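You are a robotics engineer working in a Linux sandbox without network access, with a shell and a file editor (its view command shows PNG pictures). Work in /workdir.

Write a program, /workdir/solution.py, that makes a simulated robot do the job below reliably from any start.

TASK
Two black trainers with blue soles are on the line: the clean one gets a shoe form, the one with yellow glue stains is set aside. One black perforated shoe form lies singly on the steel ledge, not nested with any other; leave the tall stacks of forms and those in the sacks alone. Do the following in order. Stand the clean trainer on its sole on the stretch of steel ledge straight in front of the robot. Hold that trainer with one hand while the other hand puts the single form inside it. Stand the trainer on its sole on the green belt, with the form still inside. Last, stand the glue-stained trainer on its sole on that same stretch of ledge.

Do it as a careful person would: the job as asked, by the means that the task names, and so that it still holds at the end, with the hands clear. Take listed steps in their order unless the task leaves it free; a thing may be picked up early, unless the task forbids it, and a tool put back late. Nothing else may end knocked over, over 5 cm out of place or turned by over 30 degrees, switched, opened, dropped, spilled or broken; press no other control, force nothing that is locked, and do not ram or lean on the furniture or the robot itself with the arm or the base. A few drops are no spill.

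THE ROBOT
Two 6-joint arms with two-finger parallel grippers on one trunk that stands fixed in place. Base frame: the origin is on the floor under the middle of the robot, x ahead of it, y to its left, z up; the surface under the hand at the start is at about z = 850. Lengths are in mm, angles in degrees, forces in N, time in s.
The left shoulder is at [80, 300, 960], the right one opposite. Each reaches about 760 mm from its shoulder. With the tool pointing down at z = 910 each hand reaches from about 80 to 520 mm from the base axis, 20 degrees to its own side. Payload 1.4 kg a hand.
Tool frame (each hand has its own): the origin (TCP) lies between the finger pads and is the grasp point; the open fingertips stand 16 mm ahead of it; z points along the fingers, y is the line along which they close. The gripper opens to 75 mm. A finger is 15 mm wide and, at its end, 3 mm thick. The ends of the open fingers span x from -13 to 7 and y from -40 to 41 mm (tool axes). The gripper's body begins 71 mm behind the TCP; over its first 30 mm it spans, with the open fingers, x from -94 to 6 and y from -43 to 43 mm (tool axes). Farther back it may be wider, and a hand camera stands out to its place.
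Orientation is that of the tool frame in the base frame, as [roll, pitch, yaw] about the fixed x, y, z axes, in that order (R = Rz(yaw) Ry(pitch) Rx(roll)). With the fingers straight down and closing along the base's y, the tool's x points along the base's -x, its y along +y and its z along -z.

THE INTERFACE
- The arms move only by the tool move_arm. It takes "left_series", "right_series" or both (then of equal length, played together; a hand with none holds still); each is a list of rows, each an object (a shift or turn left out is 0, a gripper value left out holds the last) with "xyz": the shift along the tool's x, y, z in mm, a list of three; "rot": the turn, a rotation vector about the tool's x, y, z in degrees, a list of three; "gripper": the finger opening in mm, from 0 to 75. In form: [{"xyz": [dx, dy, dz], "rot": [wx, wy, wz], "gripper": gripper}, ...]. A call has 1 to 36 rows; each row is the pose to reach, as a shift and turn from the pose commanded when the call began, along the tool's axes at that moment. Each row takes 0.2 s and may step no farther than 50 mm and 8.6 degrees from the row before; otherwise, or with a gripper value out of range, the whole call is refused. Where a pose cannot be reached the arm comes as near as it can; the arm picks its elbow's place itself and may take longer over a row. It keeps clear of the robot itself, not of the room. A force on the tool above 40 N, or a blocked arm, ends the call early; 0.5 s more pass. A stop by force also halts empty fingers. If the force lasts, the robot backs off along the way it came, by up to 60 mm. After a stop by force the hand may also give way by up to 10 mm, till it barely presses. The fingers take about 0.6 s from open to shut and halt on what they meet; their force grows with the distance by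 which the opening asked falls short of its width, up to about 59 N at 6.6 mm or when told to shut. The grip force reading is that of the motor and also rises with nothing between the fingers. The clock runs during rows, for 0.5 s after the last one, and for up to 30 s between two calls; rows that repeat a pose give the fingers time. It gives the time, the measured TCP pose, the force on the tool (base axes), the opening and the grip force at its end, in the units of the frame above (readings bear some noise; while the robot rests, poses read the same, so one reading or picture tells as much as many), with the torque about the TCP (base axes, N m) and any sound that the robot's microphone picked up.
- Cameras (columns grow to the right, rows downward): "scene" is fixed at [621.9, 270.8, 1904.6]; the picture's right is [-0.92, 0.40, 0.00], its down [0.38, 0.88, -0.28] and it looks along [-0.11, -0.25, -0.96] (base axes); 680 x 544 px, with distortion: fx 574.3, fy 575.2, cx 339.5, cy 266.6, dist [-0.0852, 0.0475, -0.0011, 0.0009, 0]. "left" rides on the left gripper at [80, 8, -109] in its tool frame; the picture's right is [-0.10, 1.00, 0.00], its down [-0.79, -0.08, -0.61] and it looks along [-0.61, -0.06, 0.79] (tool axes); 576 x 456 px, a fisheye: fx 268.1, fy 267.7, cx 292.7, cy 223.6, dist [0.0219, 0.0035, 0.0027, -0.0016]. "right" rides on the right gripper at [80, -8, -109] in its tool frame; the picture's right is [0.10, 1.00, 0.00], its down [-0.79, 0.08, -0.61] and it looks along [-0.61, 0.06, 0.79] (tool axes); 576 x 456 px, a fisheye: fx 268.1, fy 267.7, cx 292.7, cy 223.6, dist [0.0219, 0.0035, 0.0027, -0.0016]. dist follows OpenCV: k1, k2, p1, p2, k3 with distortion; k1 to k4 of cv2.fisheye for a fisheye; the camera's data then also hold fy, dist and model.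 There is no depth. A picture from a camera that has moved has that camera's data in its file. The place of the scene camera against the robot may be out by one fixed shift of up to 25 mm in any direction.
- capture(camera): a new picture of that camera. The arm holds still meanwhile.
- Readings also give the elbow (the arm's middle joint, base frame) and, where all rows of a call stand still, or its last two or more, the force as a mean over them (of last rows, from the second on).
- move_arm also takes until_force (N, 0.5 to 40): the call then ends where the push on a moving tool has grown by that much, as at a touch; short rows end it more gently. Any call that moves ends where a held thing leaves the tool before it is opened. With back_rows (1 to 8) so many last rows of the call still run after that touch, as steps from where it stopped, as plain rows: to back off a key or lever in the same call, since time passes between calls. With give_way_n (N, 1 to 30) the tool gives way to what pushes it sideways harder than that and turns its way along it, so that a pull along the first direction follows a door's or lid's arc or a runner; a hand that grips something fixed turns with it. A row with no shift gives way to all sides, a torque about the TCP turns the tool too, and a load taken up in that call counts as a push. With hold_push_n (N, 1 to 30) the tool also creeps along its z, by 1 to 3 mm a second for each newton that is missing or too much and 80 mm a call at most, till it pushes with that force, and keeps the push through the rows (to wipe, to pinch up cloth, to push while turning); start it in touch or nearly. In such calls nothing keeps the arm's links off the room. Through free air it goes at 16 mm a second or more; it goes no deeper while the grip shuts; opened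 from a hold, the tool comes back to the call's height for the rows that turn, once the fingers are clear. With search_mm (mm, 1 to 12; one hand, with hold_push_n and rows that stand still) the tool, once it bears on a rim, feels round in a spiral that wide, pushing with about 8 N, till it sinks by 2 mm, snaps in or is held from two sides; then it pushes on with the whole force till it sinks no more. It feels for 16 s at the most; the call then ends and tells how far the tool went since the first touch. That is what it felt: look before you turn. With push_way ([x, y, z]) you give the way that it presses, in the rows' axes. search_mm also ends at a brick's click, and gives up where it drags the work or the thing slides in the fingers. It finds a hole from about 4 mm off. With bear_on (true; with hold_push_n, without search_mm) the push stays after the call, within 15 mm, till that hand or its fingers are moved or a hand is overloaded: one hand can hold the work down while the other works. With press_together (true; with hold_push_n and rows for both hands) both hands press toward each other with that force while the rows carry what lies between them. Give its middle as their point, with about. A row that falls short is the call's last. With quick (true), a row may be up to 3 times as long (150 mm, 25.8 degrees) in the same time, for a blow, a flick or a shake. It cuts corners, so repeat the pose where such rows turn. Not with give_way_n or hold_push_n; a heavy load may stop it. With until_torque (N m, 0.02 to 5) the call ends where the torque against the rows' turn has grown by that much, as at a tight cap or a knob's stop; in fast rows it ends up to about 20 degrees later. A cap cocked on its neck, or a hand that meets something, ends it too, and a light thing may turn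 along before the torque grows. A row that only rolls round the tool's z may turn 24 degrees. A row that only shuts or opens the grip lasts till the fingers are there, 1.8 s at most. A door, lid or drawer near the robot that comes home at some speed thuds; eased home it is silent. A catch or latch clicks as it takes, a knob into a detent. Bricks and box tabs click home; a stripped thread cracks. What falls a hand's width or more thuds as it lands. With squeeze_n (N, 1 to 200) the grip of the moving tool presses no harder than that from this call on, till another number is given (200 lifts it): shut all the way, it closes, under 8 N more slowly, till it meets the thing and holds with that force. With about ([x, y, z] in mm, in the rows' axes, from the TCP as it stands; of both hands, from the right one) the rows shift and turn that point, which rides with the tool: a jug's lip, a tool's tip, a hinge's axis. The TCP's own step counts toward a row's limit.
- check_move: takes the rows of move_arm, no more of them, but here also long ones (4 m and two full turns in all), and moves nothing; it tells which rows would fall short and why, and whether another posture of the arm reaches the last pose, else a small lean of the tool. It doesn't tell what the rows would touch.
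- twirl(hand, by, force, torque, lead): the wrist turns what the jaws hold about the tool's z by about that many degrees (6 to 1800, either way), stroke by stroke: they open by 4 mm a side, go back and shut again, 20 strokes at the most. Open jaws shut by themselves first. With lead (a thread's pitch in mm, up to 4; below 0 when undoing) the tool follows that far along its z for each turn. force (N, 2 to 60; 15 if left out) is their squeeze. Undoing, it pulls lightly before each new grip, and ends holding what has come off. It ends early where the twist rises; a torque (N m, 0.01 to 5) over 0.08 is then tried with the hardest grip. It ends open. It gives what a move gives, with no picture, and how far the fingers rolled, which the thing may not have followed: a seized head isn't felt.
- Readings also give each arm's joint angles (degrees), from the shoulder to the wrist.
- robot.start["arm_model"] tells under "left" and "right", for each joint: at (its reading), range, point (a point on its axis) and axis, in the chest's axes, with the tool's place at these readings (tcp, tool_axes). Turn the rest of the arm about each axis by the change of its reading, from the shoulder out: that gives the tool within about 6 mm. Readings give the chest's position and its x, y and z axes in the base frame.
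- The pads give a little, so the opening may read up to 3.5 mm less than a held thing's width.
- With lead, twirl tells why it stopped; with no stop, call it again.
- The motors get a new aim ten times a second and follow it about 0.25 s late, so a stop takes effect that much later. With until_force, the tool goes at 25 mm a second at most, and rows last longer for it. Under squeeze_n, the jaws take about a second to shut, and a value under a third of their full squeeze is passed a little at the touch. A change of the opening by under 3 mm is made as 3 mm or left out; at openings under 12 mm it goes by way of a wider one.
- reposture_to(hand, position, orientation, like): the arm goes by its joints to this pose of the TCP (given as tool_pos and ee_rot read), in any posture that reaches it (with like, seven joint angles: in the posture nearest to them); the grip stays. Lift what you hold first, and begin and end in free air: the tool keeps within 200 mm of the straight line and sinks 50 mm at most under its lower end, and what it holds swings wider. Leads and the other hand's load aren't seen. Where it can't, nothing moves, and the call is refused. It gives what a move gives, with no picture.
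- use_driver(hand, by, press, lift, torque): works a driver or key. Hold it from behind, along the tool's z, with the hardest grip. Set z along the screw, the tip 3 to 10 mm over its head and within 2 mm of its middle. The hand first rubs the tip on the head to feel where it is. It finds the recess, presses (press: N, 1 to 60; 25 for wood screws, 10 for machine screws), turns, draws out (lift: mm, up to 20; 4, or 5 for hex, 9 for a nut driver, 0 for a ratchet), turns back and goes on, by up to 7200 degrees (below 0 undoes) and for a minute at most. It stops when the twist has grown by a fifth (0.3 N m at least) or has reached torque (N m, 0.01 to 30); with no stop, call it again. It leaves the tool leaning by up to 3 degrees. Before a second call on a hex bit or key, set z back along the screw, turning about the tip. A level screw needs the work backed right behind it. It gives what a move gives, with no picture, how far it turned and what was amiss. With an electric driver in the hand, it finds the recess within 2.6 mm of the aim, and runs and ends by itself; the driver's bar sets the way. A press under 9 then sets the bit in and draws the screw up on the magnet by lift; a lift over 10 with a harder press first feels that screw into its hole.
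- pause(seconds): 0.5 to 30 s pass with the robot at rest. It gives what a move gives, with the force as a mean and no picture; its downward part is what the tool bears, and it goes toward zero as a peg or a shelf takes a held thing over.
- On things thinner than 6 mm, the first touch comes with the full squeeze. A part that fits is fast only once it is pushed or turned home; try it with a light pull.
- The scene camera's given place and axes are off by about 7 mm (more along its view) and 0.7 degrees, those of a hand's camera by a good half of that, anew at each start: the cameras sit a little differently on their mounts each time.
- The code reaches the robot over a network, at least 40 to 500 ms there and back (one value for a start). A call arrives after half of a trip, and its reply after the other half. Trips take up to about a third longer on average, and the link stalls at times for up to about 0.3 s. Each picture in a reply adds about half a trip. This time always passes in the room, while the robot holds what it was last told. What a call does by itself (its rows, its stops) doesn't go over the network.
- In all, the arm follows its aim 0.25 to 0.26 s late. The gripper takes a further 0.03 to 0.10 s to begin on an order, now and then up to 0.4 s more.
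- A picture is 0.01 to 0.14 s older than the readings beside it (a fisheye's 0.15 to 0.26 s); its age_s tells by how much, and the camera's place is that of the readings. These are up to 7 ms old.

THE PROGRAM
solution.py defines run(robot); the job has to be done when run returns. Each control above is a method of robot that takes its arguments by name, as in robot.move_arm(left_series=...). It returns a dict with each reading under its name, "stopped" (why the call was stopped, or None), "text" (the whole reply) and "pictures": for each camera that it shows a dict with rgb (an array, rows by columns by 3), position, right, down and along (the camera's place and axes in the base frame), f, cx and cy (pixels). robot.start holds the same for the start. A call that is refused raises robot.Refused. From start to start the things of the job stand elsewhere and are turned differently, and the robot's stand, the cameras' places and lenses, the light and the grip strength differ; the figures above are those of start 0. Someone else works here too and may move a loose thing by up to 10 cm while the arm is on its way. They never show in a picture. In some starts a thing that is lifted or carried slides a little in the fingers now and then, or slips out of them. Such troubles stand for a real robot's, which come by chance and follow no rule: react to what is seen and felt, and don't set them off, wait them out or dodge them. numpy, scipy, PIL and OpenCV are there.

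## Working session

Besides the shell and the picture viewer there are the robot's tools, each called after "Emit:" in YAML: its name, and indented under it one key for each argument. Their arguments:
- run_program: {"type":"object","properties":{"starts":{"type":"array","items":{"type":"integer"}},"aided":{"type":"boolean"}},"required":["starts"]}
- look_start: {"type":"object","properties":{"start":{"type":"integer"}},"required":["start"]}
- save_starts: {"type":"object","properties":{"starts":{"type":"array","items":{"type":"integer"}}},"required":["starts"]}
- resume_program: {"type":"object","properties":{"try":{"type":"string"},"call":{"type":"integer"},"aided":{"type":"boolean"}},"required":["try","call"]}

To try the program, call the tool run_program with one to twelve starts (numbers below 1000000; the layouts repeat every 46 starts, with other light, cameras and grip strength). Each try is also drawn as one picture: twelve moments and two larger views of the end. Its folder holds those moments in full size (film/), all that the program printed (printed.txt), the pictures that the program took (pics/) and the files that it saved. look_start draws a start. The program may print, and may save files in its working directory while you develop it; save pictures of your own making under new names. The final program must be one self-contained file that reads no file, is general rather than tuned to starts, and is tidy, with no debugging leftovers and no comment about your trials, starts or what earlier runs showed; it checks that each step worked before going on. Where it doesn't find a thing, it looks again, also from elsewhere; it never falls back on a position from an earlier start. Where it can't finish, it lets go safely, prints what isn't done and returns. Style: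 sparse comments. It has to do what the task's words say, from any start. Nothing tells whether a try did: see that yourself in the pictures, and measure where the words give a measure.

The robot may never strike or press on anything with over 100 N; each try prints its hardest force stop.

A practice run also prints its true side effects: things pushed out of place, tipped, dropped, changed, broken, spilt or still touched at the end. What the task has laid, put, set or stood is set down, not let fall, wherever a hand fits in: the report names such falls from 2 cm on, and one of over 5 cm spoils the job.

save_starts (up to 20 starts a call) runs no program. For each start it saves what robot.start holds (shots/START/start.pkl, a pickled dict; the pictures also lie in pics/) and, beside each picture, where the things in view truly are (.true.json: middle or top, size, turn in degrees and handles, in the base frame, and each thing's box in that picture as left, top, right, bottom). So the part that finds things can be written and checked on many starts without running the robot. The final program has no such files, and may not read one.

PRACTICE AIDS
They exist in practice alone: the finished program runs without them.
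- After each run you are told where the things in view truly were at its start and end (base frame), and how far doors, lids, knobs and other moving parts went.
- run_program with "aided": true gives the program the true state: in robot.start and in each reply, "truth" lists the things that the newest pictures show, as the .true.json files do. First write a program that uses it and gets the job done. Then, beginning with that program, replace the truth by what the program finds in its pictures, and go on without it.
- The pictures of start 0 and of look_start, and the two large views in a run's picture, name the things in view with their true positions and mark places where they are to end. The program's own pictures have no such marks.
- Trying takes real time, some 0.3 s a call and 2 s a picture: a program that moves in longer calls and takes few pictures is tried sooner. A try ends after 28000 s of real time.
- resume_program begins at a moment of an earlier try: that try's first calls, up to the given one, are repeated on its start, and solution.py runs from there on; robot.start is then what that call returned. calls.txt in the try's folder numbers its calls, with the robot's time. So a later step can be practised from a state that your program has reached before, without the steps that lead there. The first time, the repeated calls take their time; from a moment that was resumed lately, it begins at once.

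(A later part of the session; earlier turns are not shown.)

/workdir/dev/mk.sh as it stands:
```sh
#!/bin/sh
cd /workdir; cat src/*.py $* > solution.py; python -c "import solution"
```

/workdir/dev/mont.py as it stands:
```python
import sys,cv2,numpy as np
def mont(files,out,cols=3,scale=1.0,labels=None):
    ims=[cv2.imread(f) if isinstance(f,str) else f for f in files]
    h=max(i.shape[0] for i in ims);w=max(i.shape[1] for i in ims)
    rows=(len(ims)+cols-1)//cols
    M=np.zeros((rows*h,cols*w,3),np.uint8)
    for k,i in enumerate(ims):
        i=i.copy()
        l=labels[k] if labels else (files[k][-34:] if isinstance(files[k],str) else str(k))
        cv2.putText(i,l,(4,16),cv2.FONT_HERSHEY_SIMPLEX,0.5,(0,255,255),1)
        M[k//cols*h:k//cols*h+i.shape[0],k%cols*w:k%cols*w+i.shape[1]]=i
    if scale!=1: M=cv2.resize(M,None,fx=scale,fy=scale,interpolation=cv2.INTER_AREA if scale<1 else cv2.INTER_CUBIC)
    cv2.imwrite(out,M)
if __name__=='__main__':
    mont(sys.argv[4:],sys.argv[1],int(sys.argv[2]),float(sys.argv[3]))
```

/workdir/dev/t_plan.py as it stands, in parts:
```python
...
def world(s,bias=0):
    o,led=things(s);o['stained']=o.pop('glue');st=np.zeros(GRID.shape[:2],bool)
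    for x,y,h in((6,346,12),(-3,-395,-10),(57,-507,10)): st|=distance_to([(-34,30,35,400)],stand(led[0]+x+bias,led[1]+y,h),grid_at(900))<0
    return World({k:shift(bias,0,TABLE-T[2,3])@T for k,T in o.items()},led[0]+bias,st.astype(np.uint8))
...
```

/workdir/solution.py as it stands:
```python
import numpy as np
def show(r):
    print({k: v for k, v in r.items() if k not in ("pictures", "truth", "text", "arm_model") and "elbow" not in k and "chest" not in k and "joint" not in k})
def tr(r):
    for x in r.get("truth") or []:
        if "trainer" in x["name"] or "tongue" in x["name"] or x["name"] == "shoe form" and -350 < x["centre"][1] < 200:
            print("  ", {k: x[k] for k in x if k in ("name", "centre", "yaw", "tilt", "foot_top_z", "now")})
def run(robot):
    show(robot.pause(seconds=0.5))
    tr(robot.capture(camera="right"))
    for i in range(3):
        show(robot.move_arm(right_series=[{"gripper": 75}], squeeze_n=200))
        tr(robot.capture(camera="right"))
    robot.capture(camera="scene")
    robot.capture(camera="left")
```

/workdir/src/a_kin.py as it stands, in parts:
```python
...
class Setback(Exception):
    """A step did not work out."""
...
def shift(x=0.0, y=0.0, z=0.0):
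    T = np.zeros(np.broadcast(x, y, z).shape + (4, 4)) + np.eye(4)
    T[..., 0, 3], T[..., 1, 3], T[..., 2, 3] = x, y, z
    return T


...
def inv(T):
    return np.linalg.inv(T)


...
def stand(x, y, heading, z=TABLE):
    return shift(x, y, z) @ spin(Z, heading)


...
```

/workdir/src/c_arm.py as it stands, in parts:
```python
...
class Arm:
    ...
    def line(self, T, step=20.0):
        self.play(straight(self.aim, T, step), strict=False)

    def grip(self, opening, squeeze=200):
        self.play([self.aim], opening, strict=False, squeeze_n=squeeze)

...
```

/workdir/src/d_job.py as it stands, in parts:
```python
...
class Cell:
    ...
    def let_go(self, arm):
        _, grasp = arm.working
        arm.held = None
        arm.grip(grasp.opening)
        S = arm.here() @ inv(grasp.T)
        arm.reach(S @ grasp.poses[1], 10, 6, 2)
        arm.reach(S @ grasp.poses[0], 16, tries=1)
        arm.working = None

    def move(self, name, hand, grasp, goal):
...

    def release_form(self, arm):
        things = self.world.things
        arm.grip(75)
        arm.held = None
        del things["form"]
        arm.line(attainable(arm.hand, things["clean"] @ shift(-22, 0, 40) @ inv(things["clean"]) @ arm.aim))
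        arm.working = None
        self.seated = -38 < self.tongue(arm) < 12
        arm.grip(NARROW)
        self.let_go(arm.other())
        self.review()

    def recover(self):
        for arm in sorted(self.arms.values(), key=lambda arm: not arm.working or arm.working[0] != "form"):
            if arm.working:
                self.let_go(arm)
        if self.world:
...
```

```bash
cd /workdir; sed -n '/^# Trainer: x, y, z/,/^# -----/p' src/b_vis.py; sed -n 1,140p src/bb_find.py
```

```text
# Trainer: x, y, z of nine half rings from the sole up, over the collar and down to the insole.
TRAINER = trainer_mesh([
    [[-124, -118, -103, -84, -55, -20, 15, 50, 86, 110, 123, 128],
     [0, 19, 31, 37, 36, 33, 38, 42, 39, 29, 15, 0], [12, 7, 1, 0, 0, 0, 0, 0, 5, 9, 13, 14]],
    [[-126, -121, -108, -84, -55, -20, 15, 50, 86, 113, 126, 131],
     [0, 20, 35, 43, 43, 38, 44, 48, 45, 35, 19, 0], [18, 13, 8, 6, 5, 6, 5, 6, 10, 17, 21, 22]],
    [[-119, -115, -103, -84, -55, -20, 15, 50, 84, 108, 122, 127],
     [0, 18, 30, 37, 37, 35, 39, 43, 38, 27, 14, 0], [40, 40, 40, 38, 33, 29, 25, 23, 24, 29, 33, 36]],
    [[-119, -114, -102, -85, -55, -20, 15, 48, 79, 99, 111, 115],
     [0, 17, 30, 39, 41, 39, 40, 42, 37, 27, 14, 0], [60, 61, 60, 59, 60, 60, 60, 57, 53, 51, 51, 50]],
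    [[-114, -110, -100, -84, -58, -28, 3, 32, 57, 70, 76, 78],
     [0, 16, 28, 35, 38, 39, 38, 35, 29, 21, 10, 0], [87, 85, 79, 72, 68, 69, 68, 66, 67, 67, 68, 67]],
    [[-115, -112, -101, -85, -60, -32, -5, 14, 26, 34, 38, 39],
     [0, 17, 30, 39, 41, 39, 38, 35, 27, 18, 10, 0], [93, 93, 87, 81, 75, 74, 74, 72, 74, 75, 77, 77]],
    [[-110, -108, -99, -84, -59, -32, -5, 11, 22, 28, 31, 32],
     [0, 16, 28, 35, 37, 38, 37, 31, 23, 16, 8, 0], [98, 98, 93, 87, 79, 80, 78, 72, 74, 75, 76, 76]],
    [[-103, -101, -94, -83, -60, -32, -5, 10, 20, 26, 29, 30],
     [0, 13, 21, 27, 32, 33, 34, 29, 21, 15, 7, 0], [93, 94, 89, 83, 77, 77, 75, 70, 70, 72, 73, 73]],
    [[-112, -109, -99, -85, -60, -32, -5, 10, 20, 26, 29, 30],
     [0, 15, 27, 34, 37, 35, 35, 34, 28, 18, 9, 0], [33, 31, 27, 24, 22, 22, 22, 22, 22, 23, 22, 22]],
])
# Form: x, half width and height along its length.
FORM = form_mesh(np.array([[-62.3, -50.0, -32.0, -12.0, 10.0, 32.0, 48.0, 58.0, 62.5],
                           [21.0, 25.5, 30.8, 33.7, 33.7, 30.5, 24.3, 15.4, 0.0],
                           [37.5, 39.5, 38.3, 34.6, 28.3, 19.2, 9.8, 6.3, 3.3]]))
OPEN_FINGERS = finger_mesh()


# ---------------------------------------------------------------- finding things

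MESH = {"clean": TRAINER, "stained": TRAINER, "form": FORM}
HINGE, LABEL_RADIUS, LABEL_ANGLE, LABEL_WIDTH = np.array([26, 0, 74]), 44.2, 11.5, 14.4
CELL = 5.0
GRID = np.stack(np.meshgrid(np.arange(200, 1101, CELL), np.arange(-900, 901, CELL), indexing="ij"), -1)


def grid_at(z):
    return np.dstack([GRID, np.full(GRID.shape[:2], z)])


def dark_mask(cam, below=0.5, holes=5):
    value = cam.img.max(2)
    dark = (value < below * np.median(value)) & (cam.img[..., 1] < 1.35 * cam.img[..., 0] + 10)
    return cv2.morphologyEx(dark.astype(np.uint8), cv2.MORPH_CLOSE, np.ones((holes, holes), np.uint8))


def silhouette(cam, mesh, T):
    return mesh.draw(cam, inv(cam.T) @ T)[0] > 0


def peaks(score, least, spacing, most):
    score, spots = score.copy(), []
    while len(spots) < most and score.max() > least:
        spots.append(GRID[np.unravel_index(score.argmax(), score.shape)])
        score[np.linalg.norm(GRID - spots[-1], axis=-1) < spacing] = 0
    return spots


def search(cam, mesh, spots, offset, radius):
    """Fits the standing mesh near these spots. Returns pairs of share and pose, best first, none overlapping."""
    back = inv(cam.T)
    view, sigma = (cam, mesh, lambda x: back @ stand(*x)), [40, 40, 8]
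    fits = []
    for spot in spots:
        starts = [np.r_[(stand(*spot, h) @ shift(-offset))[:2, 3], h] for h in range(0, 360, 15)]
        for x, score in sorted((slide(view, x, sigma, radius) for x in starts), key=lambda fit: -fit[1])[:4]:
            if score > 0.2:
                x, (share,) = refine([view], x, sigma, (6, 4, 2.5, 2.5))
                fits.append((share + 0.5 * slide(view, x, sigma, 1, 1)[1], stand(*x)))
    kept = []
    for share, T in sorted(fits, key=lambda fit: -fit[0]):
        if all(apart(T, other)[0] > 85 for _, other in kept):
            kept.append((share, T))
    return kept


def yellow_share(cam, T):
    r, g, b = cam.img[silhouette(cam, TRAINER, T)].T
    return np.mean((r > 1.8 * b + 15) & (g > 1.4 * b + 10) & (r > 0.9 * g))


def find_tongue(cam, T):
    """From the tongue's violet label: the tongue's angle over the level, and how far the trainer
    stands ahead and to the left of T. None if the label is not seen."""
    r, g, b = np.moveaxis(cam.img, 2, 0)
    violet = (cam.cues[BLUE] > 0.35) & (r > 0.7 * g) & (b > 40) & (cam.blind == 0)
    _, parts, stats, _ = cv2.connectedComponentsWithStats(violet.astype(np.uint8))
    for k in np.argsort(-stats[1:, cv2.CC_STAT_AREA])[:3] + 1:
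        core = parts == k
        near = cv2.dilate(core.astype(np.uint8), np.ones((3, 3), np.uint8)) > 0
        v, u = np.nonzero(near & (r > 0.7 * g) & (b - g > 0.5 * np.median((b - g)[core])))
        if len(u) > 80 and v.min() > 0:
            rays = cam.ray(np.c_[u, v]) @ T[:3, :3]
            rays /= np.linalg.norm(rays, axis=1, keepdims=True)
            distance = LABEL_WIDTH / (12**0.5 * rays[:, 1].std())
            x, y, z = (inv(T) @ cam.T)[:3, 3] + distance * rays.mean(0) - HINGE
            angle = np.arcsin(np.clip(z / LABEL_RADIUS, -0.95, 0.95))
            if abs(np.hypot(x, z) - LABEL_RADIUS) < 20 and abs(y) < 15 and x < 5:
                return np.degrees(angle) - LABEL_ANGLE, x + LABEL_RADIUS * np.cos(angle), y
    return None


def find_trainers(cam, expected=()):
    blue = cam.lookup(cam.cues[BLUE] > 0.42, grid_at(TABLE + 25), False)
    spots = peaks(cv2.GaussianBlur(blue.astype(np.float32), (0, 0), 3), 0.12, 70, 6)
    return search(cam, TRAINER, spots + [(T @ shift(-50))[:2, 3] for T in expected], -50, 30)


def is_filled(cam, T):
    """Whether something dark hides the light blue insole behind the tongue."""
    x, y = np.meshgrid(np.arange(-72, -40, 3), np.arange(-12, 13, 3))
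    opening, toe = (sample(cam.img, cam.project(place(T @ shift(*to), np.dstack([x, y, 0 * x]))))
                    for to in ((0, 0, 52), (144, 0, 60)))
    return np.percentile(opening[..., 1:].mean(2), 30) < 1.45 * np.median(toe[..., 1:].mean(2))


def find_forms(cam, trainers, expected=()):
    covered = sum((silhouette(cam, TRAINER, T) for T in trainers), 0 * cam.blind) > 0
    dark = cam.lookup(dark_mask(cam) & ~covered, grid_at(TABLE + 18), 0.5).astype(np.float32)
    cam = copy(cam)
    cam.blind = cam.blind | covered
    blob = cv2.GaussianBlur(dark, (0, 0), 4) - cv2.GaussianBlur(dark, (0, 0), 12)
    blob[(GRID[..., 0] < 290) | (GRID[..., 0] > 800) | (np.abs(GRID[..., 1]) > 560)] = 0
    return search(cam, FORM, peaks(blob, 0.3, 60, 6) + [T[:2, 3] for T in expected], 0, 12)


def align(scene, hands, things):
    """Fits the things and the errors of all cameras together, and corrects the cameras.
    Returns the things, the scene camera's error and the hand cameras that agree with it."""
    names, n = list(things), 3 * len(things)
    hand_sigma, errors, cams = [3, 3, 3, 7, 7, 7], [np.zeros(6)], [scene]
    for cam in hands:
        views = [(cam, MESH[k], lambda e, k=k, cam=cam: inv(cam.moved(e)) @ things[k]) for k in names]
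        loose = [3, 3, 3, 15, 15, 8]
        fits = [refine(views, refine([view], slide(view, np.zeros(6), loose, 44)[0], loose)[0], loose)
                for view in views]
        error, shares = max(fits, key=lambda fit: fit[1].sum())
        if shares.sum() > 1.3:
            errors.append(error)
            cams.append(cam)
    model = lambda i, j: lambda x: inv(cams[i].moved(x[n + 6 * i:n + 6 * i + 6])) @ stand(*x[3 * j:3 * j + 3])
    views = [(cam, MESH[k], model(i, j)) for i, cam in enumerate(cams) for j, k in enumerate(names)]
    x = np.concatenate([[*things[k][:2, 3], heading(things[k])] for k in names] + errors)
    sigma = [100, 100, 20] * len(names) + [0.7, 0.7, 0.7, 15, 15, 15] + hand_sigma * (len(cams) - 1)
    x, _ = refine(views, x, sigma, (4, 3, 2.5, 2.5), np.r_[x[:n], 0 * x[n:]])
    for cam, error in zip(cams, x[n:].reshape(-1, 6)):
        cam.T = cam.moved(error)
    return {k: stand(*x[3 * j:3 * j + 3]) for j, k in enumerate(names)}, x[n:n + 6], cams[1:]


def find_ledge(cam, depth=250):
    """The x of the ledge's middle, from its two long edges."""
    x, y = np.meshgrid(np.arange(200.0, 760), np.arange(-300.0, 500, 5), indexing="ij")
    top = sample(cam.cues[WHITE], cam.project(np.dstack([x, y, 0 * x + TABLE])))
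    step = np.clip(top[6:] - top[:-6], -0.4, 0.4).mean(1)
    return x[np.argmax(np.abs(step[:-depth]) - step[depth:]) + 3, 0] + depth / 2


def find_stacks(cams, ledge):
    """Cells of the ledge over which no camera sees through a column of more than a trainer's height."""
    solid = np.abs(GRID[..., 0] - ledge) < 135
    for cam in cams:
        dark = cv2.dilate(dark_mask(cam, 0.6 if cam.fisheye else 0.8, 9), np.ones((3, 3), np.uint8))
        clear = sum(1 - cam.lookup(dark, grid_at(TABLE + z), 1) for z in range(6, 140, 12))
        solid &= clear < 2
    return cv2.morphologyEx(solid.astype(np.uint8), cv2.MORPH_OPEN, np.ones((5, 5), np.uint8))
```

```bash
cd /workdir; cat > dev/p_178.py <<'E'
def tr(robot, cam="right"):
    for x in robot.capture(camera=cam).get("truth") or []:
        if x["name"] == "trainer" or "tongue" in x["name"] or x["name"] == "shoe form" and -350 < x["centre"][1] < 200:
            print("  ", *[x[k] for k in x if k in ("name", "centre", "yaw", "tilt", "foot_top_z", "now")], end=";")
    print()
def run(robot):
    robot.start = robot.pause(seconds=0.5)
    cell = Cell(robot); arm = cell.arms["right"]; S = stand(369, -168, -84)
    rel = lambda *d: arm.line(S @ shift(*d) @ inv(S) @ arm.aim)
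    for i in range(4):
        arm.grip(75)
        print("open", i, arm.gap(), arm.at()[:3, 3]); tr(robot)
        if arm.gap() > 72:
            break
        arm.grip(0)
        rel(-4, 0, 7)
        print("backed", arm.gap(), arm.at()[:3, 3]); tr(robot)
    rel(-22, 0, 40)
    print("up", arm.gap(), arm.at()[:3, 3]); tr(robot)
    arm.grip(NARROW); print(arm.gap())
E
dev/mk.sh dev/p_178.py
```

```text
(no output)
```

Emit:
resume_program:
  try: "028_start178"
  call: 261
  aided: true

```text
start 178: the program ran to its end; ended at 450 s after 21 calls; force stops 0; side effects: shoe is still touched; picture: runs/030_start178/film.png
truly, at the start (base frame, mm): trainer middle [774.0, 104.0, 903.0], turned 94.0 degrees; steel ledge top [430.0, -50.0, 850.0], turned -90.0 degrees; shoe form middle [512.0, 116.0, 869.0], turned 25.0 degrees; green belt top [840.0, 100.0, 848.0], turned -90.0 degrees; glue-stained trainer middle [811.0, -118.0, 903.0], turned -80.0 degrees; shoe form middle [436.0, 296.0, 884.0], turned -78.0 degrees; shoe form middle [436.0, 296.0, 892.0], turned -78.0 degrees; shoe form middle [436.0, 296.0, 877.0], turned -78.0 degrees; shoe form middle [436.0, 296.0, 899.0], turned -78.0 degrees; shoe form middle [436.0, 296.0, 869.0], turned -78.0 degrees; shoe form middle [436.0, 296.0, 906.0], turned -78.0 degrees; shoe form middle [436.0, 296.0, 914.0], turned -78.0 degrees; shoe form middle [436.0, 296.0, 921.0], turned -78.0 degrees; shoe form middle [436.0, 296.0, 929.0], turned -78.0 degrees; shoe form middle [436.0, 296.0, 936.0], turned -78.0 degrees; shoe form middle [436.0, 296.0, 944.0], turned -78.0 degrees
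truly, at the end (base frame, mm): trainer middle [369.0, -169.0, 905.0], turned -173.0 degrees; steel ledge top [430.0, -50.0, 850.0], turned -90.0 degrees; shoe form middle [364.0, -132.0, 891.0], turned -173.0 degrees; green belt top [840.0, 100.0, 848.0], turned -90.0 degrees; glue-stained trainer middle [811.0, -118.0, 903.0], turned -80.0 degrees; shoe tongue middle [369.0, -171.0, 921.0], turned to -13.0 degrees (shut -62.0, open 60.0); lacing dial middle [375.0, -217.0, 931.0], turned to 0.8 degrees (shut 0.0, open 180.0); shoe form middle [427.0, -445.0, 988.0], turned -100.0 degrees; shoe form middle [427.0, -445.0, 995.0], turned -100.0 degrees; shoe form middle [427.0, -445.0, 980.0], turned -100.0 degrees; shoe form middle [427.0, -445.0, 1003.0], turned -100.0 degrees; shoe form middle [427.0, -445.0, 973.0], turned -100.0 degrees; shoe form middle [426.0, -445.0, 1010.0], turned -100.0 degrees; shoe form middle [427.0, -445.0, 966.0], turned -100.0 degrees; shoe form middle [426.0, -445.0, 1018.0], turned -100.0 degrees; shoe form middle [427.0, -445.0, 958.0], turned -100.0 degrees
truly, parts that move: shoe tongue turns from -62 (shut) to 60 (open) degrees: 59 at the start, -13 to 59.5 on the way, -13 at the end; lacing dial turns from 0 (shut) to 180 (open) degrees: 0.8 at the start, 0.8 to 0.8 on the way, 0.8 at the end
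open 0 66.6 [ 369.8 -157.8  940. ]
   trainer [369.0, -168.0, 905.0] -174.0 0 [850.0, 961.0];   shoe form [368.0, -172.0, 931.0] -174.0 47 [872.0, 990.0];   shoe tongue [370.0, -183.0, 946.0] 59.2;
backed 65.9 [ 368.8 -156.9  940.2]
   trainer [369.0, -168.0, 905.0] -174.0 0 [850.0, 961.0];   shoe form [368.0, -172.0, 931.0] -174.0 47 [872.0, 990.0];   shoe tongue [370.0, -184.0, 946.0] 59.4;
open 1 66.6 [ 369.3 -157.2  940.1]
   trainer [369.0, -168.0, 905.0] -174.0 0 [850.0, 961.0];   shoe form [368.0, -172.0, 931.0] -174.0 47 [872.0, 990.0];   shoe tongue [370.0, -184.0, 946.0] 59.5;
backed 65.9 [ 368.5 -155.   942.4]
   trainer [369.0, -168.0, 905.0] -174.0 0 [850.0, 961.0];   shoe form [368.0, -171.0, 933.0] -174.0 46 [874.0, 991.0];   shoe tongue [370.0, -183.0, 945.0] 57.6;
open 2 67.1 [ 369.  -155.4  942.8]
   trainer [369.0, -169.0, 906.0] -174.0 0 [850.0, 961.0];   shoe form [369.0, -171.0, 933.0] -174.0 46 [874.0, 992.0];   shoe tongue [370.0, -183.0, 946.0] 57.0;
backed 65.9 [ 367.7 -152.8  945.9]
   trainer [369.0, -169.0, 905.0] -173.0 0 [850.0, 961.0];   shoe form [367.0, -168.0, 936.0] -175.0 46 [877.0, 995.0];   shoe tongue [370.0, -183.0, 945.0] 55.6;
open 3 75.0 [ 367.7 -152.7  945.9]
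   trainer [369.0, -169.0, 905.0] -173.0 0 [850.0, 961.0];   shoe form [364.0, -132.0, 891.0] -173.0 0 [872.0, 911.0];   shoe tongue [369.0, -171.0, 921.0] -13.0;
up 75.0 [ 365.9 -130.6  985. ]
   trainer [369.0, -169.0, 905.0] -173.0 0 [850.0, 961.0];   shoe form [364.0, -132.0, 891.0] -173.0 0 [872.0, 911.0];   shoe tongue [369.0, -171.0, 921.0] -13.0;
20.0
```

```bash
cd /workdir; sed -i 's/        arm.grip(0)$/        arm.grip(arm.gap())/; s/rel(-4, 0, 7)/rel(-4, 0, 8)/; s/range(4)/range(6)/; s/> 72/> 73/' dev/p_178.py; dev/mk.sh dev/p_178.py
```

```text
(no output)
```

Emit:
resume_program:
  try: "028_start178"
  call: 261
  aided: true

```text
start 178: the program ran to its end; ended at 472 s after 34 calls; force stops 0; side effects: shoe is still touched; form is still touched; picture: runs/031_start178/film.png
truly, at the start (base frame, mm): trainer middle [774.0, 104.0, 903.0], turned 94.0 degrees; steel ledge top [430.0, -50.0, 850.0], turned -90.0 degrees; shoe form middle [512.0, 116.0, 869.0], turned 25.0 degrees; green belt top [840.0, 100.0, 848.0], turned -90.0 degrees; glue-stained trainer middle [811.0, -118.0, 903.0], turned -80.0 degrees; shoe form middle [436.0, 296.0, 884.0], turned -78.0 degrees; shoe form middle [436.0, 296.0, 892.0], turned -78.0 degrees; shoe form middle [436.0, 296.0, 877.0], turned -78.0 degrees; shoe form middle [436.0, 296.0, 899.0], turned -78.0 degrees; shoe form middle [436.0, 296.0, 869.0], turned -78.0 degrees; shoe form middle [436.0, 296.0, 906.0], turned -78.0 degrees; shoe form middle [436.0, 296.0, 914.0], turned -78.0 degrees; shoe form middle [436.0, 296.0, 921.0], turned -78.0 degrees; shoe form middle [436.0, 296.0, 929.0], turned -78.0 degrees; shoe form middle [436.0, 296.0, 936.0], turned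 -78.0 degrees; shoe form middle [436.0, 296.0, 944.0], turned -78.0 degrees
truly, at the end (base frame, mm): trainer middle [372.0, -166.0, 906.0], turned -173.0 degrees; steel ledge top [430.0, -50.0, 850.0], turned -90.0 degrees; shoe form middle [364.0, -135.0, 998.0], turned -174.0 degrees; green belt top [840.0, 100.0, 848.0], turned -90.0 degrees; glue-stained trainer middle [811.0, -118.0, 903.0], turned -80.0 degrees; shoe tongue middle [373.0, -176.0, 943.0], turned to 44.4 degrees (shut -62.0, open 60.0); lacing dial middle [378.0, -215.0, 931.0], turned to 0.8 degrees (shut 0.0, open 180.0); shoe form middle [426.0, -445.0, 1010.0], turned -100.0 degrees; shoe form middle [426.0, -445.0, 1018.0], turned -100.0 degrees; shoe form middle [427.0, -445.0, 1003.0], turned -100.0 degrees; shoe form middle [426.0, -445.0, 1025.0], turned -100.0 degrees; shoe form middle [427.0, -445.0, 995.0], turned -100.0 degrees; shoe form middle [427.0, -445.0, 1033.0], turned -100.0 degrees; shoe form middle [427.0, -445.0, 988.0], turned -100.0 degrees; shoe form middle [427.0, -445.0, 1040.0], turned -100.0 degrees; shoe form middle [427.0, -445.0, 980.0], turned -100.0 degrees
truly, parts that move: shoe tongue turns from -62 (shut) to 60 (open) degrees: 59 at the start, 44.4 to 60 on the way, 44.4 at the end; lacing dial turns from 0 (shut) to 180 (open) degrees: 0.8 at the start, 0.8 to 0.8 on the way, 0.8 at the end
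 [850.0, 961.0];   shoe form [368.0, -172.0, 931.0] -174.0 47 [872.0, 990.0];   shoe tongue [370.0, -183.0, 946.0] 59.2;
backed 66.6 [ 369.  -156.9  940.2]
   trainer [369.0, -168.0, 905.0] -174.0 0 [850.0, 961.0];   shoe form [368.0, -172.0, 931.0] -174.0 47 [872.0, 990.0];   shoe tongue [370.0, -184.0, 946.0] 59.3;
open 1 66.6 [ 369.3 -157.2  940.4]
   trainer [369.0, -168.0, 905.0] -174.0 0 [850.0, 961.0];   shoe form [368.0, -172.0, 931.0] -174.0 47 [872.0, 990.0];   shoe tongue [370.0, -184.0, 946.0] 59.5;
backed 66.6 [ 368.5 -156.5  941.4]
   trainer [369.0, -168.0, 906.0] -174.0 0 [850.0, 961.0];   shoe form [369.0, -173.0, 931.0] -174.0 47 [872.0, 990.0];   shoe tongue [370.0, -184.0, 946.0] 59.6;
open 2 66.7 [ 368.7 -156.4  941.4]
   trainer [369.0, -169.0, 906.0] -174.0 0 [850.0, 961.0];   shoe form [369.0, -173.0, 931.0] -174.0 47 [872.0, 990.0];   shoe tongue [370.0, -184.0, 946.0] 59.7;
backed 66.7 [ 368.9 -156.8  943.3]
   trainer [370.0, -169.0, 907.0] -173.0 0 [851.0, 963.0];   shoe form [369.0, -173.0, 933.0] -174.0 47 [874.0, 992.0];   shoe tongue [371.0, -185.0, 948.0] 59.7;
open 3 66.7 [ 369.1 -156.8  943.4]
   trainer [370.0, -169.0, 907.0] -173.0 0 [851.0, 963.0];   shoe form [370.0, -173.0, 933.0] -174.0 47 [874.0, 992.0];   shoe tongue [371.0, -185.0, 948.0] 59.8;
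backed 66.7 [ 369.7 -157.2  946.1]
   trainer [370.0, -170.0, 910.0] -173.0 1 [852.0, 967.0];   shoe form [370.0, -174.0, 935.0] -174.0 47 [876.0, 994.0];   shoe tongue [372.0, -185.0, 950.0] 59.9;
open 4 66.7 [ 369.8 -157.1  946.3]
   trainer [370.0, -170.0, 910.0] -173.0 1 [853.0, 967.0];   shoe form [370.0, -174.0, 936.0] -174.0 47 [877.0, 995.0];   shoe tongue [372.0, -185.0, 951.0] 59.9;
backed 66.7 [ 370.5 -157.3  949.9]
   trainer [371.0, -171.0, 913.0] -173.0 1 [855.0, 972.0];   shoe form [371.0, -175.0, 939.0] -174.0 46 [880.0, 998.0];   shoe tongue [373.0, -186.0, 954.0] 60.0;
open 5 66.7 [ 370.7 -157.2  950.3]
   trainer [371.0, -171.0, 914.0] -173.0 1 [855.0, 972.0];   shoe form [371.0, -175.0, 940.0] -174.0 46 [881.0, 999.0];   shoe tongue [373.0, -186.0, 955.0] 60.0;
backed 66.8 [ 371.1 -157.5  954.2]
   trainer [372.0, -172.0, 917.0] -173.0 2 [857.0, 977.0];   shoe form [372.0, -175.0, 943.0] -174.0 46 [885.0, 1002.0];   shoe tongue [374.0, -186.0, 959.0] 60.0;
up 65.8 [ 365.7 -120.4 1009. ]
   trainer [372.0, -166.0, 906.0] -173.0 1 [850.0, 962.0];   shoe form [364.0, -135.0, 998.0] -174.0 52 [936.0, 1060.0];   shoe tongue [373.0, -176.0, 943.0] 44.5;
65.8
```

```bash
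cd /workdir; python - <<'E'
p='src/d_job.py'; s=open(p).read()
old=s[s.index("    def release_form(self, arm):"):s.index("        arm.working = None\n        self.seated")]
new='''    def release_form(self, arm):
        things = self.world.things
        back = lambda x, z: arm.line(things["clean"] @ shift(-x, 0, z) @ inv(things["clean"]) @ arm.aim)
        for _ in range(7):
            arm.grip(75)
            if arm.gap() > 73:
                break
            # Deep in the collar the fingers have no room to open.
            arm.grip(58)
            back(4, 8)
        else:
            raise Setback("the fingers do not open in the trainer")
        arm.held = None
        del things["form"]
        back(22, 40)
'''
s=s.replace(old,new); open(p,'w').write(s)
E
sed -n '/^def attainable/,/^def /p' src/a_kin.py; sed -n '/^def straight/,/^def /p' src/a_kin.py
cat > dev/p_176.py <<'E'
def tr(robot, cam="right"):
    for x in robot.capture(camera=cam).get("truth") or []:
        if "glue" in x["name"] or "dial" in x["name"]:
            print("  ", *[x[k] for k in x if k in ("name", "centre", "yaw", "tilt", "foot_top_z", "now")], end=";")
    print()
def run(robot):
    r = robot.start
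    print({k: v for k, v in r.items() if k.startswith("right")})
    r = robot.pause(seconds=0.5)
    print({k: v for k, v in r.items() if k.startswith("right")})
    tr(robot); tr(robot, "scene")
E
dev/mk.sh dev/p_176.py
```

```text
def attainable(hand, T):
    return forward(hand, np.clip(inverse(hand, T)[0], LOW + 0.5, HIGH - 0.5))[0]


# ---------------------------------------------------------------- collisions and routes

FINGER_BALLS = np.array([(-1, 2, 9, 8), (-7, 4, -12, 14), (-14, 8, -36, 19), (-8, 12, -58, 18),
                         (-50, 8, -58, 22)], float)
HAND_BALLS = np.array([(-18, 22, -88, 26), (-18, -22, -88, 26), (-68, 22, -88, 28), (-68, -22, -88, 28),
                       (-43, 0, -128, 34), (80, 0, -113, 22), (45, 0, -128, 16), (10, 0, -135, 16)], float)
LINK_BALLS = [np.array([(0, 0, 37, 38), (0, 0, 74, 37), (-45, 0, 74, 35)], float),
              np.array([(0, 0, 0, 47), (-50, 0, 35, 50), (-60, 0, 85, 37), (-60, 0, 125, 33), (-60, 0, 165, 33),
                        (-60, 0, 205, 36), (-60, 0, 245, 41)], float),
              np.array([(0, 0, 140, 32), (0, 0, 205, 38)], float)]
LINKS = sum(map(len, LINK_BALLS))


def balls(hand, q, gap, load=np.zeros((0, 4))):
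def straight(A, B, step=25.0):
    distance, angle = apart(A, B)
    n = int(max(distance / step, angle / min(6, step / 3))) + 1
    return blend(A, B, np.arange(1, n + 1) / n)


UPPER_ARM, FOREARM, ELBOW_BEND, WRIST = 264.0, 252.2, 13.76, 73.8
FLANGE = shift(43.3, 0, 166.7)
LOW = np.array([-148.0, -88, 2, -88, -88, -118])
HIGH = np.array([173.0, 118, 175, 88, 88, 118])


def arm_base(hand):
```

Emit:
resume_program:
  try: "028_start176"
  call: 312
  aided: true

```text
start 176: the program ran to its end; ended at 437 s after 3 calls; force stops 0; side effects: shoe is still touched; shoe dial is still touched; picture: runs/032_start176/film.png
truly, at the start (base frame, mm): trainer middle [656.0, 67.0, 903.0], turned 16.0 degrees; steel ledge top [430.0, -50.0, 850.0], turned -90.0 degrees; shoe form middle [463.0, -62.0, 869.0], turned 175.0 degrees; green belt top [840.0, 100.0, 848.0], turned -90.0 degrees; glue-stained trainer middle [670.0, -266.0, 903.0], turned 5.0 degrees; shoe form middle [436.0, 296.0, 884.0], turned -78.0 degrees; shoe form middle [436.0, 296.0, 892.0], turned -78.0 degrees; shoe form middle [436.0, 296.0, 877.0], turned -78.0 degrees; shoe form middle [436.0, 296.0, 899.0], turned -78.0 degrees; shoe form middle [436.0, 296.0, 869.0], turned -78.0 degrees; shoe form middle [436.0, 296.0, 906.0], turned -78.0 degrees; shoe form middle [436.0, 296.0, 914.0], turned -78.0 degrees; shoe form middle [436.0, 296.0, 921.0], turned -78.0 degrees; shoe form middle [436.0, 296.0, 929.0], turned -78.0 degrees; shoe form middle [436.0, 296.0, 936.0], turned -78.0 degrees; shoe form middle [436.0, 296.0, 944.0], turned -78.0 degrees
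truly, at the end (base frame, mm): trainer middle [779.0, 70.0, 903.0], turned -75.0 degrees; steel ledge top [430.0, -50.0, 850.0], turned -90.0 degrees; shoe form middle [740.0, 58.0, 889.0], turned -77.0 degrees; glue-stained trainer middle [625.0, -215.0, 904.0], turned 18.0 degrees; lacing dial middle [610.0, -169.0, 929.0], turned to 10.2 degrees (shut 0.0, open 180.0); shoe tongue middle [623.0, -212.0, 915.0], turned to -21.3 degrees (shut -62.0, open 60.0); shoe form middle [435.0, 296.0, 1040.0], turned -77.0 degrees; shoe form middle [435.0, 296.0, 1033.0], turned -77.0 degrees; shoe form middle [435.0, 296.0, 1047.0], turned -77.0 degrees; shoe form middle [435.0, 296.0, 1025.0], turned -77.0 degrees; shoe form middle [435.0, 296.0, 1055.0], turned -77.0 degrees; shoe form middle [435.0, 296.0, 1018.0], turned -77.0 degrees; shoe form middle [435.0, 296.0, 1062.0], turned -77.0 degrees; shoe form middle [435.0, 296.0, 1010.0], turned -77.0 degrees; shoe form middle [435.0, 296.0, 1070.0], turned -77.0 degrees; shoe form middle [435.0, 296.0, 1003.0], turned -77.0 degrees
truly, parts that move: lacing dial turns from 0 (shut) to 180 (open) degrees: 0 at the start, 0 to 10.2 on the way, 10.2 at the end; shoe tongue turns from -62 (shut) to 60 (open) degrees: -21.4 at the start, -25.3 to 59 on the way, -21.3 at the end; lacing dial turns from 0 (shut) to 180 (open) degrees: 4.5 at the start, 4.5 to 4.5 on the way, 4.5 at the end; shoe tongue turns from -62 (shut) to 60 (open) degrees: -18.7 at the start, -18.7 to -18.7 on the way, -18.7 at the end; lacing dial turns from 0 (shut) to 180 (open) degrees: 0 at the start, 0 to 0 on the way, 0 at the end; shoe tongue turns from -62 (shut) to 60 (open) degrees: -21.4 at the start, -21.4 to -21.4 on the way, -21.4 at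 the end; shoe tongue turns from -62 (shut) to 60 (open) degrees: -18.7 at the start, -18.7 to -18.7 on the way, -18.7 at the end; shoe tongue turns from -62 (shut) to 60 (open) degrees: -18.7 at the start, -18.7 to -18.7 on the way, -18.7 at the end
{'right_tool_pos': [613.0, -167.2, 928.8], 'right_ee_rot': [178.7, 64.6, 149.6], 'right_contact_force': [5.5, 0.6, 0.2], 'right_wrist_torque': [-0.01, 0.01, 0.06], 'right_finger_gap': 23.9, 'right_grip_force': 25.7, 'right_joint angles': [24.1, 38.1, 0.0, 84.6, 5.7, 136.2, 30.4], 'right_elbow': [227.1, -224.8, 1167.9], "right joints allow a turn about the tool's z of": [80.0, -150.0]}
{'right_tool_pos': [612.9, -167.1, 928.8], 'right_ee_rot': [178.7, 64.6, 149.6], 'right_contact_force': [5.0, 1.1, 1.3], 'right_mean force': [5.04, 0.48, 0.63], 'right_wrist_torque': [-0.03, 0.01, 0.02], 'right_finger_gap': 23.9, 'right_grip_force': 26.7, 'right_joint angles': [24.1, 38.1, 0.0, 84.6, 5.7, 136.2, 30.4], 'right_elbow': [227.1, -224.8, 1167.9]}
   glue-stained trainer [625.0, -215.0, 904.0] 18.0 0 [847.0, 960.0];   lacing dial [610.0, -169.0, 929.0] 10.1;
   glue-stained trainer [625.0, -215.0, 904.0] 18.0 0 [847.0, 960.0];   lacing dial [610.0, -169.0, 929.0] 10.1;
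```

Emit:
resume_program:
  try: "028_start176"
  call: 313
  aided: true

```text
start 176: the program ran to its end; ended at 439 s after 3 calls; force stops 0; side effects: shoe tipped; shoe is still touched; shoe dial is still touched; picture: runs/033_start176/film.png
truly, at the start (base frame, mm): trainer middle [656.0, 67.0, 903.0], turned 16.0 degrees; steel ledge top [430.0, -50.0, 850.0], turned -90.0 degrees; shoe form middle [463.0, -62.0, 869.0], turned 175.0 degrees; green belt top [840.0, 100.0, 848.0], turned -90.0 degrees; glue-stained trainer middle [670.0, -266.0, 903.0], turned 5.0 degrees; shoe form middle [436.0, 296.0, 884.0], turned -78.0 degrees; shoe form middle [436.0, 296.0, 892.0], turned -78.0 degrees; shoe form middle [436.0, 296.0, 877.0], turned -78.0 degrees; shoe form middle [436.0, 296.0, 899.0], turned -78.0 degrees; shoe form middle [436.0, 296.0, 869.0], turned -78.0 degrees; shoe form middle [436.0, 296.0, 906.0], turned -78.0 degrees; shoe form middle [436.0, 296.0, 914.0], turned -78.0 degrees; shoe form middle [436.0, 296.0, 921.0], turned -78.0 degrees; shoe form middle [436.0, 296.0, 929.0], turned -78.0 degrees; shoe form middle [436.0, 296.0, 936.0], turned -78.0 degrees; shoe form middle [436.0, 296.0, 944.0], turned -78.0 degrees
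truly, at the end (base frame, mm): trainer middle [779.0, 70.0, 903.0], turned -75.0 degrees; steel ledge top [430.0, -50.0, 850.0], turned -90.0 degrees; shoe form middle [740.0, 58.0, 889.0], turned -77.0 degrees; glue-stained trainer middle [576.0, -149.0, 938.0], turned 29.0 degrees; lacing dial middle [547.0, -102.0, 941.0], turned to 9.5 degrees (shut 0.0, open 180.0); shoe tongue middle [566.0, -145.0, 946.0], turned to -19.1 degrees (shut -62.0, open 60.0); shoe form middle [435.0, 296.0, 1040.0], turned -77.0 degrees; shoe form middle [435.0, 296.0, 1033.0], turned -77.0 degrees; shoe form middle [435.0, 296.0, 1047.0], turned -77.0 degrees; shoe form middle [435.0, 296.0, 1025.0], turned -77.0 degrees; shoe form middle [435.0, 296.0, 1055.0], turned -77.0 degrees; shoe form middle [435.0, 296.0, 1018.0], turned -77.0 degrees; shoe form middle [435.0, 296.0, 1062.0], turned -77.0 degrees; shoe form middle [435.0, 296.0, 1010.0], turned -77.0 degrees; shoe form middle [435.0, 296.0, 1070.0], turned -77.0 degrees; shoe form middle [435.0, 296.0, 1003.0], turned -77.0 degrees
truly, parts that move: lacing dial turns from 0 (shut) to 180 (open) degrees: 10.1 at the start, 9.5 to 10.1 on the way, 9.5 at the end; shoe tongue turns from -62 (shut) to 60 (open) degrees: -21.3 at the start, -21.3 to -19.1 on the way, -19.1 at the end
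{'right_tool_pos': [549.3, -101.8, 943.4], 'right_ee_rot': [172.2, 66.5, 148.7], 'right_contact_force': [7.7, 1.5, 0.6], 'right_wrist_torque': [0.07, -0.14, 0.0], 'right_finger_gap': 23.9, 'right_grip_force': 25.3, 'right_joint angles': [34.4, 29.1, 0.0, 96.9, 2.3, 140.5, 34.8], 'right_elbow': [183.1, -215.8, 1190.9], "right joints allow a turn about the tool's z of": [80.0, -150.0]}
{'right_tool_pos': [549.3, -101.7, 943.2], 'right_ee_rot': [172.2, 66.5, 148.8], 'right_contact_force': [5.7, 0.0, 1.2], 'right_mean force': [6.12, 0.57, 0.91], 'right_wrist_torque': [0.05, -0.18, -0.04], 'right_finger_gap': 23.9, 'right_grip_force': 25.9, 'right_joint angles': [34.4, 29.1, 0.0, 96.9, 2.3, 140.5, 34.8], 'right_elbow': [183.1, -215.8, 1190.9]}
   glue-stained trainer [576.0, -149.0, 938.0] 29.0 41 [828.0, 1048.0];   lacing dial [547.0, -102.0, 941.0] 9.5;
   glue-stained trainer [576.0, -149.0, 938.0] 29.0 41 [828.0, 1048.0];   lacing dial [547.0, -102.0, 941.0] 9.5;
```

Emit:
resume_program:
  try: "028_start176"
  call: 314
  aided: true

```text
start 176: the program ran to its end; ended at 441 s after 3 calls; force stops 0; side effects: shoe tipped; picture: runs/034_start176/film.png
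truly, at the start (base frame, mm): trainer middle [656.0, 67.0, 903.0], turned 16.0 degrees; steel ledge top [430.0, -50.0, 850.0], turned -90.0 degrees; shoe form middle [463.0, -62.0, 869.0], turned 175.0 degrees; green belt top [840.0, 100.0, 848.0], turned -90.0 degrees; glue-stained trainer middle [670.0, -266.0, 903.0], turned 5.0 degrees; shoe form middle [436.0, 296.0, 884.0], turned -78.0 degrees; shoe form middle [436.0, 296.0, 892.0], turned -78.0 degrees; shoe form middle [436.0, 296.0, 877.0], turned -78.0 degrees; shoe form middle [436.0, 296.0, 899.0], turned -78.0 degrees; shoe form middle [436.0, 296.0, 869.0], turned -78.0 degrees; shoe form middle [436.0, 296.0, 906.0], turned -78.0 degrees; shoe form middle [436.0, 296.0, 914.0], turned -78.0 degrees; shoe form middle [436.0, 296.0, 921.0], turned -78.0 degrees; shoe form middle [436.0, 296.0, 929.0], turned -78.0 degrees; shoe form middle [436.0, 296.0, 936.0], turned -78.0 degrees; shoe form middle [436.0, 296.0, 944.0], turned -78.0 degrees
truly, at the end (base frame, mm): trainer middle [779.0, 70.0, 903.0], turned -75.0 degrees; steel ledge top [430.0, -50.0, 850.0], turned -90.0 degrees; shoe form middle [740.0, 58.0, 889.0], turned -77.0 degrees; glue-stained trainer middle [490.0, -116.0, 893.0], turned 148.0 degrees; lacing dial middle [509.0, -64.0, 891.0], turned to 19.5 degrees (shut 0.0, open 180.0); shoe tongue middle [478.0, -100.0, 890.0], turned to -1.6 degrees (shut -62.0, open 60.0); shoe form middle [435.0, 296.0, 1040.0], turned -77.0 degrees; shoe form middle [435.0, 296.0, 1033.0], turned -77.0 degrees; shoe form middle [435.0, 296.0, 1047.0], turned -77.0 degrees; shoe form middle [435.0, 296.0, 1025.0], turned -77.0 degrees; shoe form middle [435.0, 296.0, 1055.0], turned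 -77.0 degrees; shoe form middle [435.0, 296.0, 1018.0], turned -77.0 degrees; shoe form middle [435.0, 296.0, 1062.0], turned -77.0 degrees; shoe form middle [435.0, 296.0, 1010.0], turned -77.0 degrees; shoe form middle [435.0, 296.0, 1070.0], turned -77.0 degrees; shoe form middle [435.0, 296.0, 1003.0], turned -77.0 degrees
truly, parts that move: lacing dial turns from 0 (shut) to 180 (open) degrees: 10.1 at the start, 9.5 to 19.5 on the way, 19.5 at the end; shoe tongue turns from -62 (shut) to 60 (open) degrees: -21.3 at the start, -21.3 to -1.6 on the way, -1.6 at the end
{'right_tool_pos': [501.3, -60.6, 925.6], 'right_ee_rot': [-179.6, 62.9, 162.6], 'right_contact_force': [0.4, -0.1, -0.4], 'right_wrist_torque': [0.02, 0.03, 0.02], 'right_finger_gap': 0.0, 'right_grip_force': 40.9, 'right_joint angles': [41.1, 27.2, 0.0, 100.4, 7.1, 139.8, 36.9], 'right_elbow': [166.1, -206.8, 1194.9], "right joints allow a turn about the tool's z of": [80.0, -160.0]}
{'right_tool_pos': [501.3, -60.6, 925.6], 'right_ee_rot': [-179.6, 62.9, 162.6], 'right_contact_force': [-0.1, 0.5, 0.8], 'right_mean force': [-0.09, -0.15, 0.03], 'right_wrist_torque': [0.02, 0.03, -0.01], 'right_finger_gap': 0.0, 'right_grip_force': 41.9, 'right_joint angles': [41.1, 27.2, 0.0, 100.4, 7.1, 139.8, 36.9], 'right_elbow': [166.1, -206.8, 1194.9]}
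   glue-stained trainer [490.0, -116.0, 893.0] 148.0 96 [835.0, 950.0];   lacing dial [509.0, -64.0, 891.0] 19.5;
   glue-stained trainer [490.0, -116.0, 893.0] 148.0 96 [835.0, 950.0];   lacing dial [509.0, -64.0, 891.0] 19.5;
```

```bash
cd /workdir; dev/mk.sh; python dev/mont.py view/a.png 3 0.9 runs/03[234]_start176/pics/*right.png runs/03[234]_start176/pics/*scene.png; ls runs/03[234]_start176/pics/*.png
```

```text
runs/032_start176/pics/355_right.png
runs/032_start176/pics/356_scene.png
runs/033_start176/pics/357_right.png
runs/033_start176/pics/358_scene.png
runs/034_start176/pics/358_right.png
runs/034_start176/pics/359_scene.png
```

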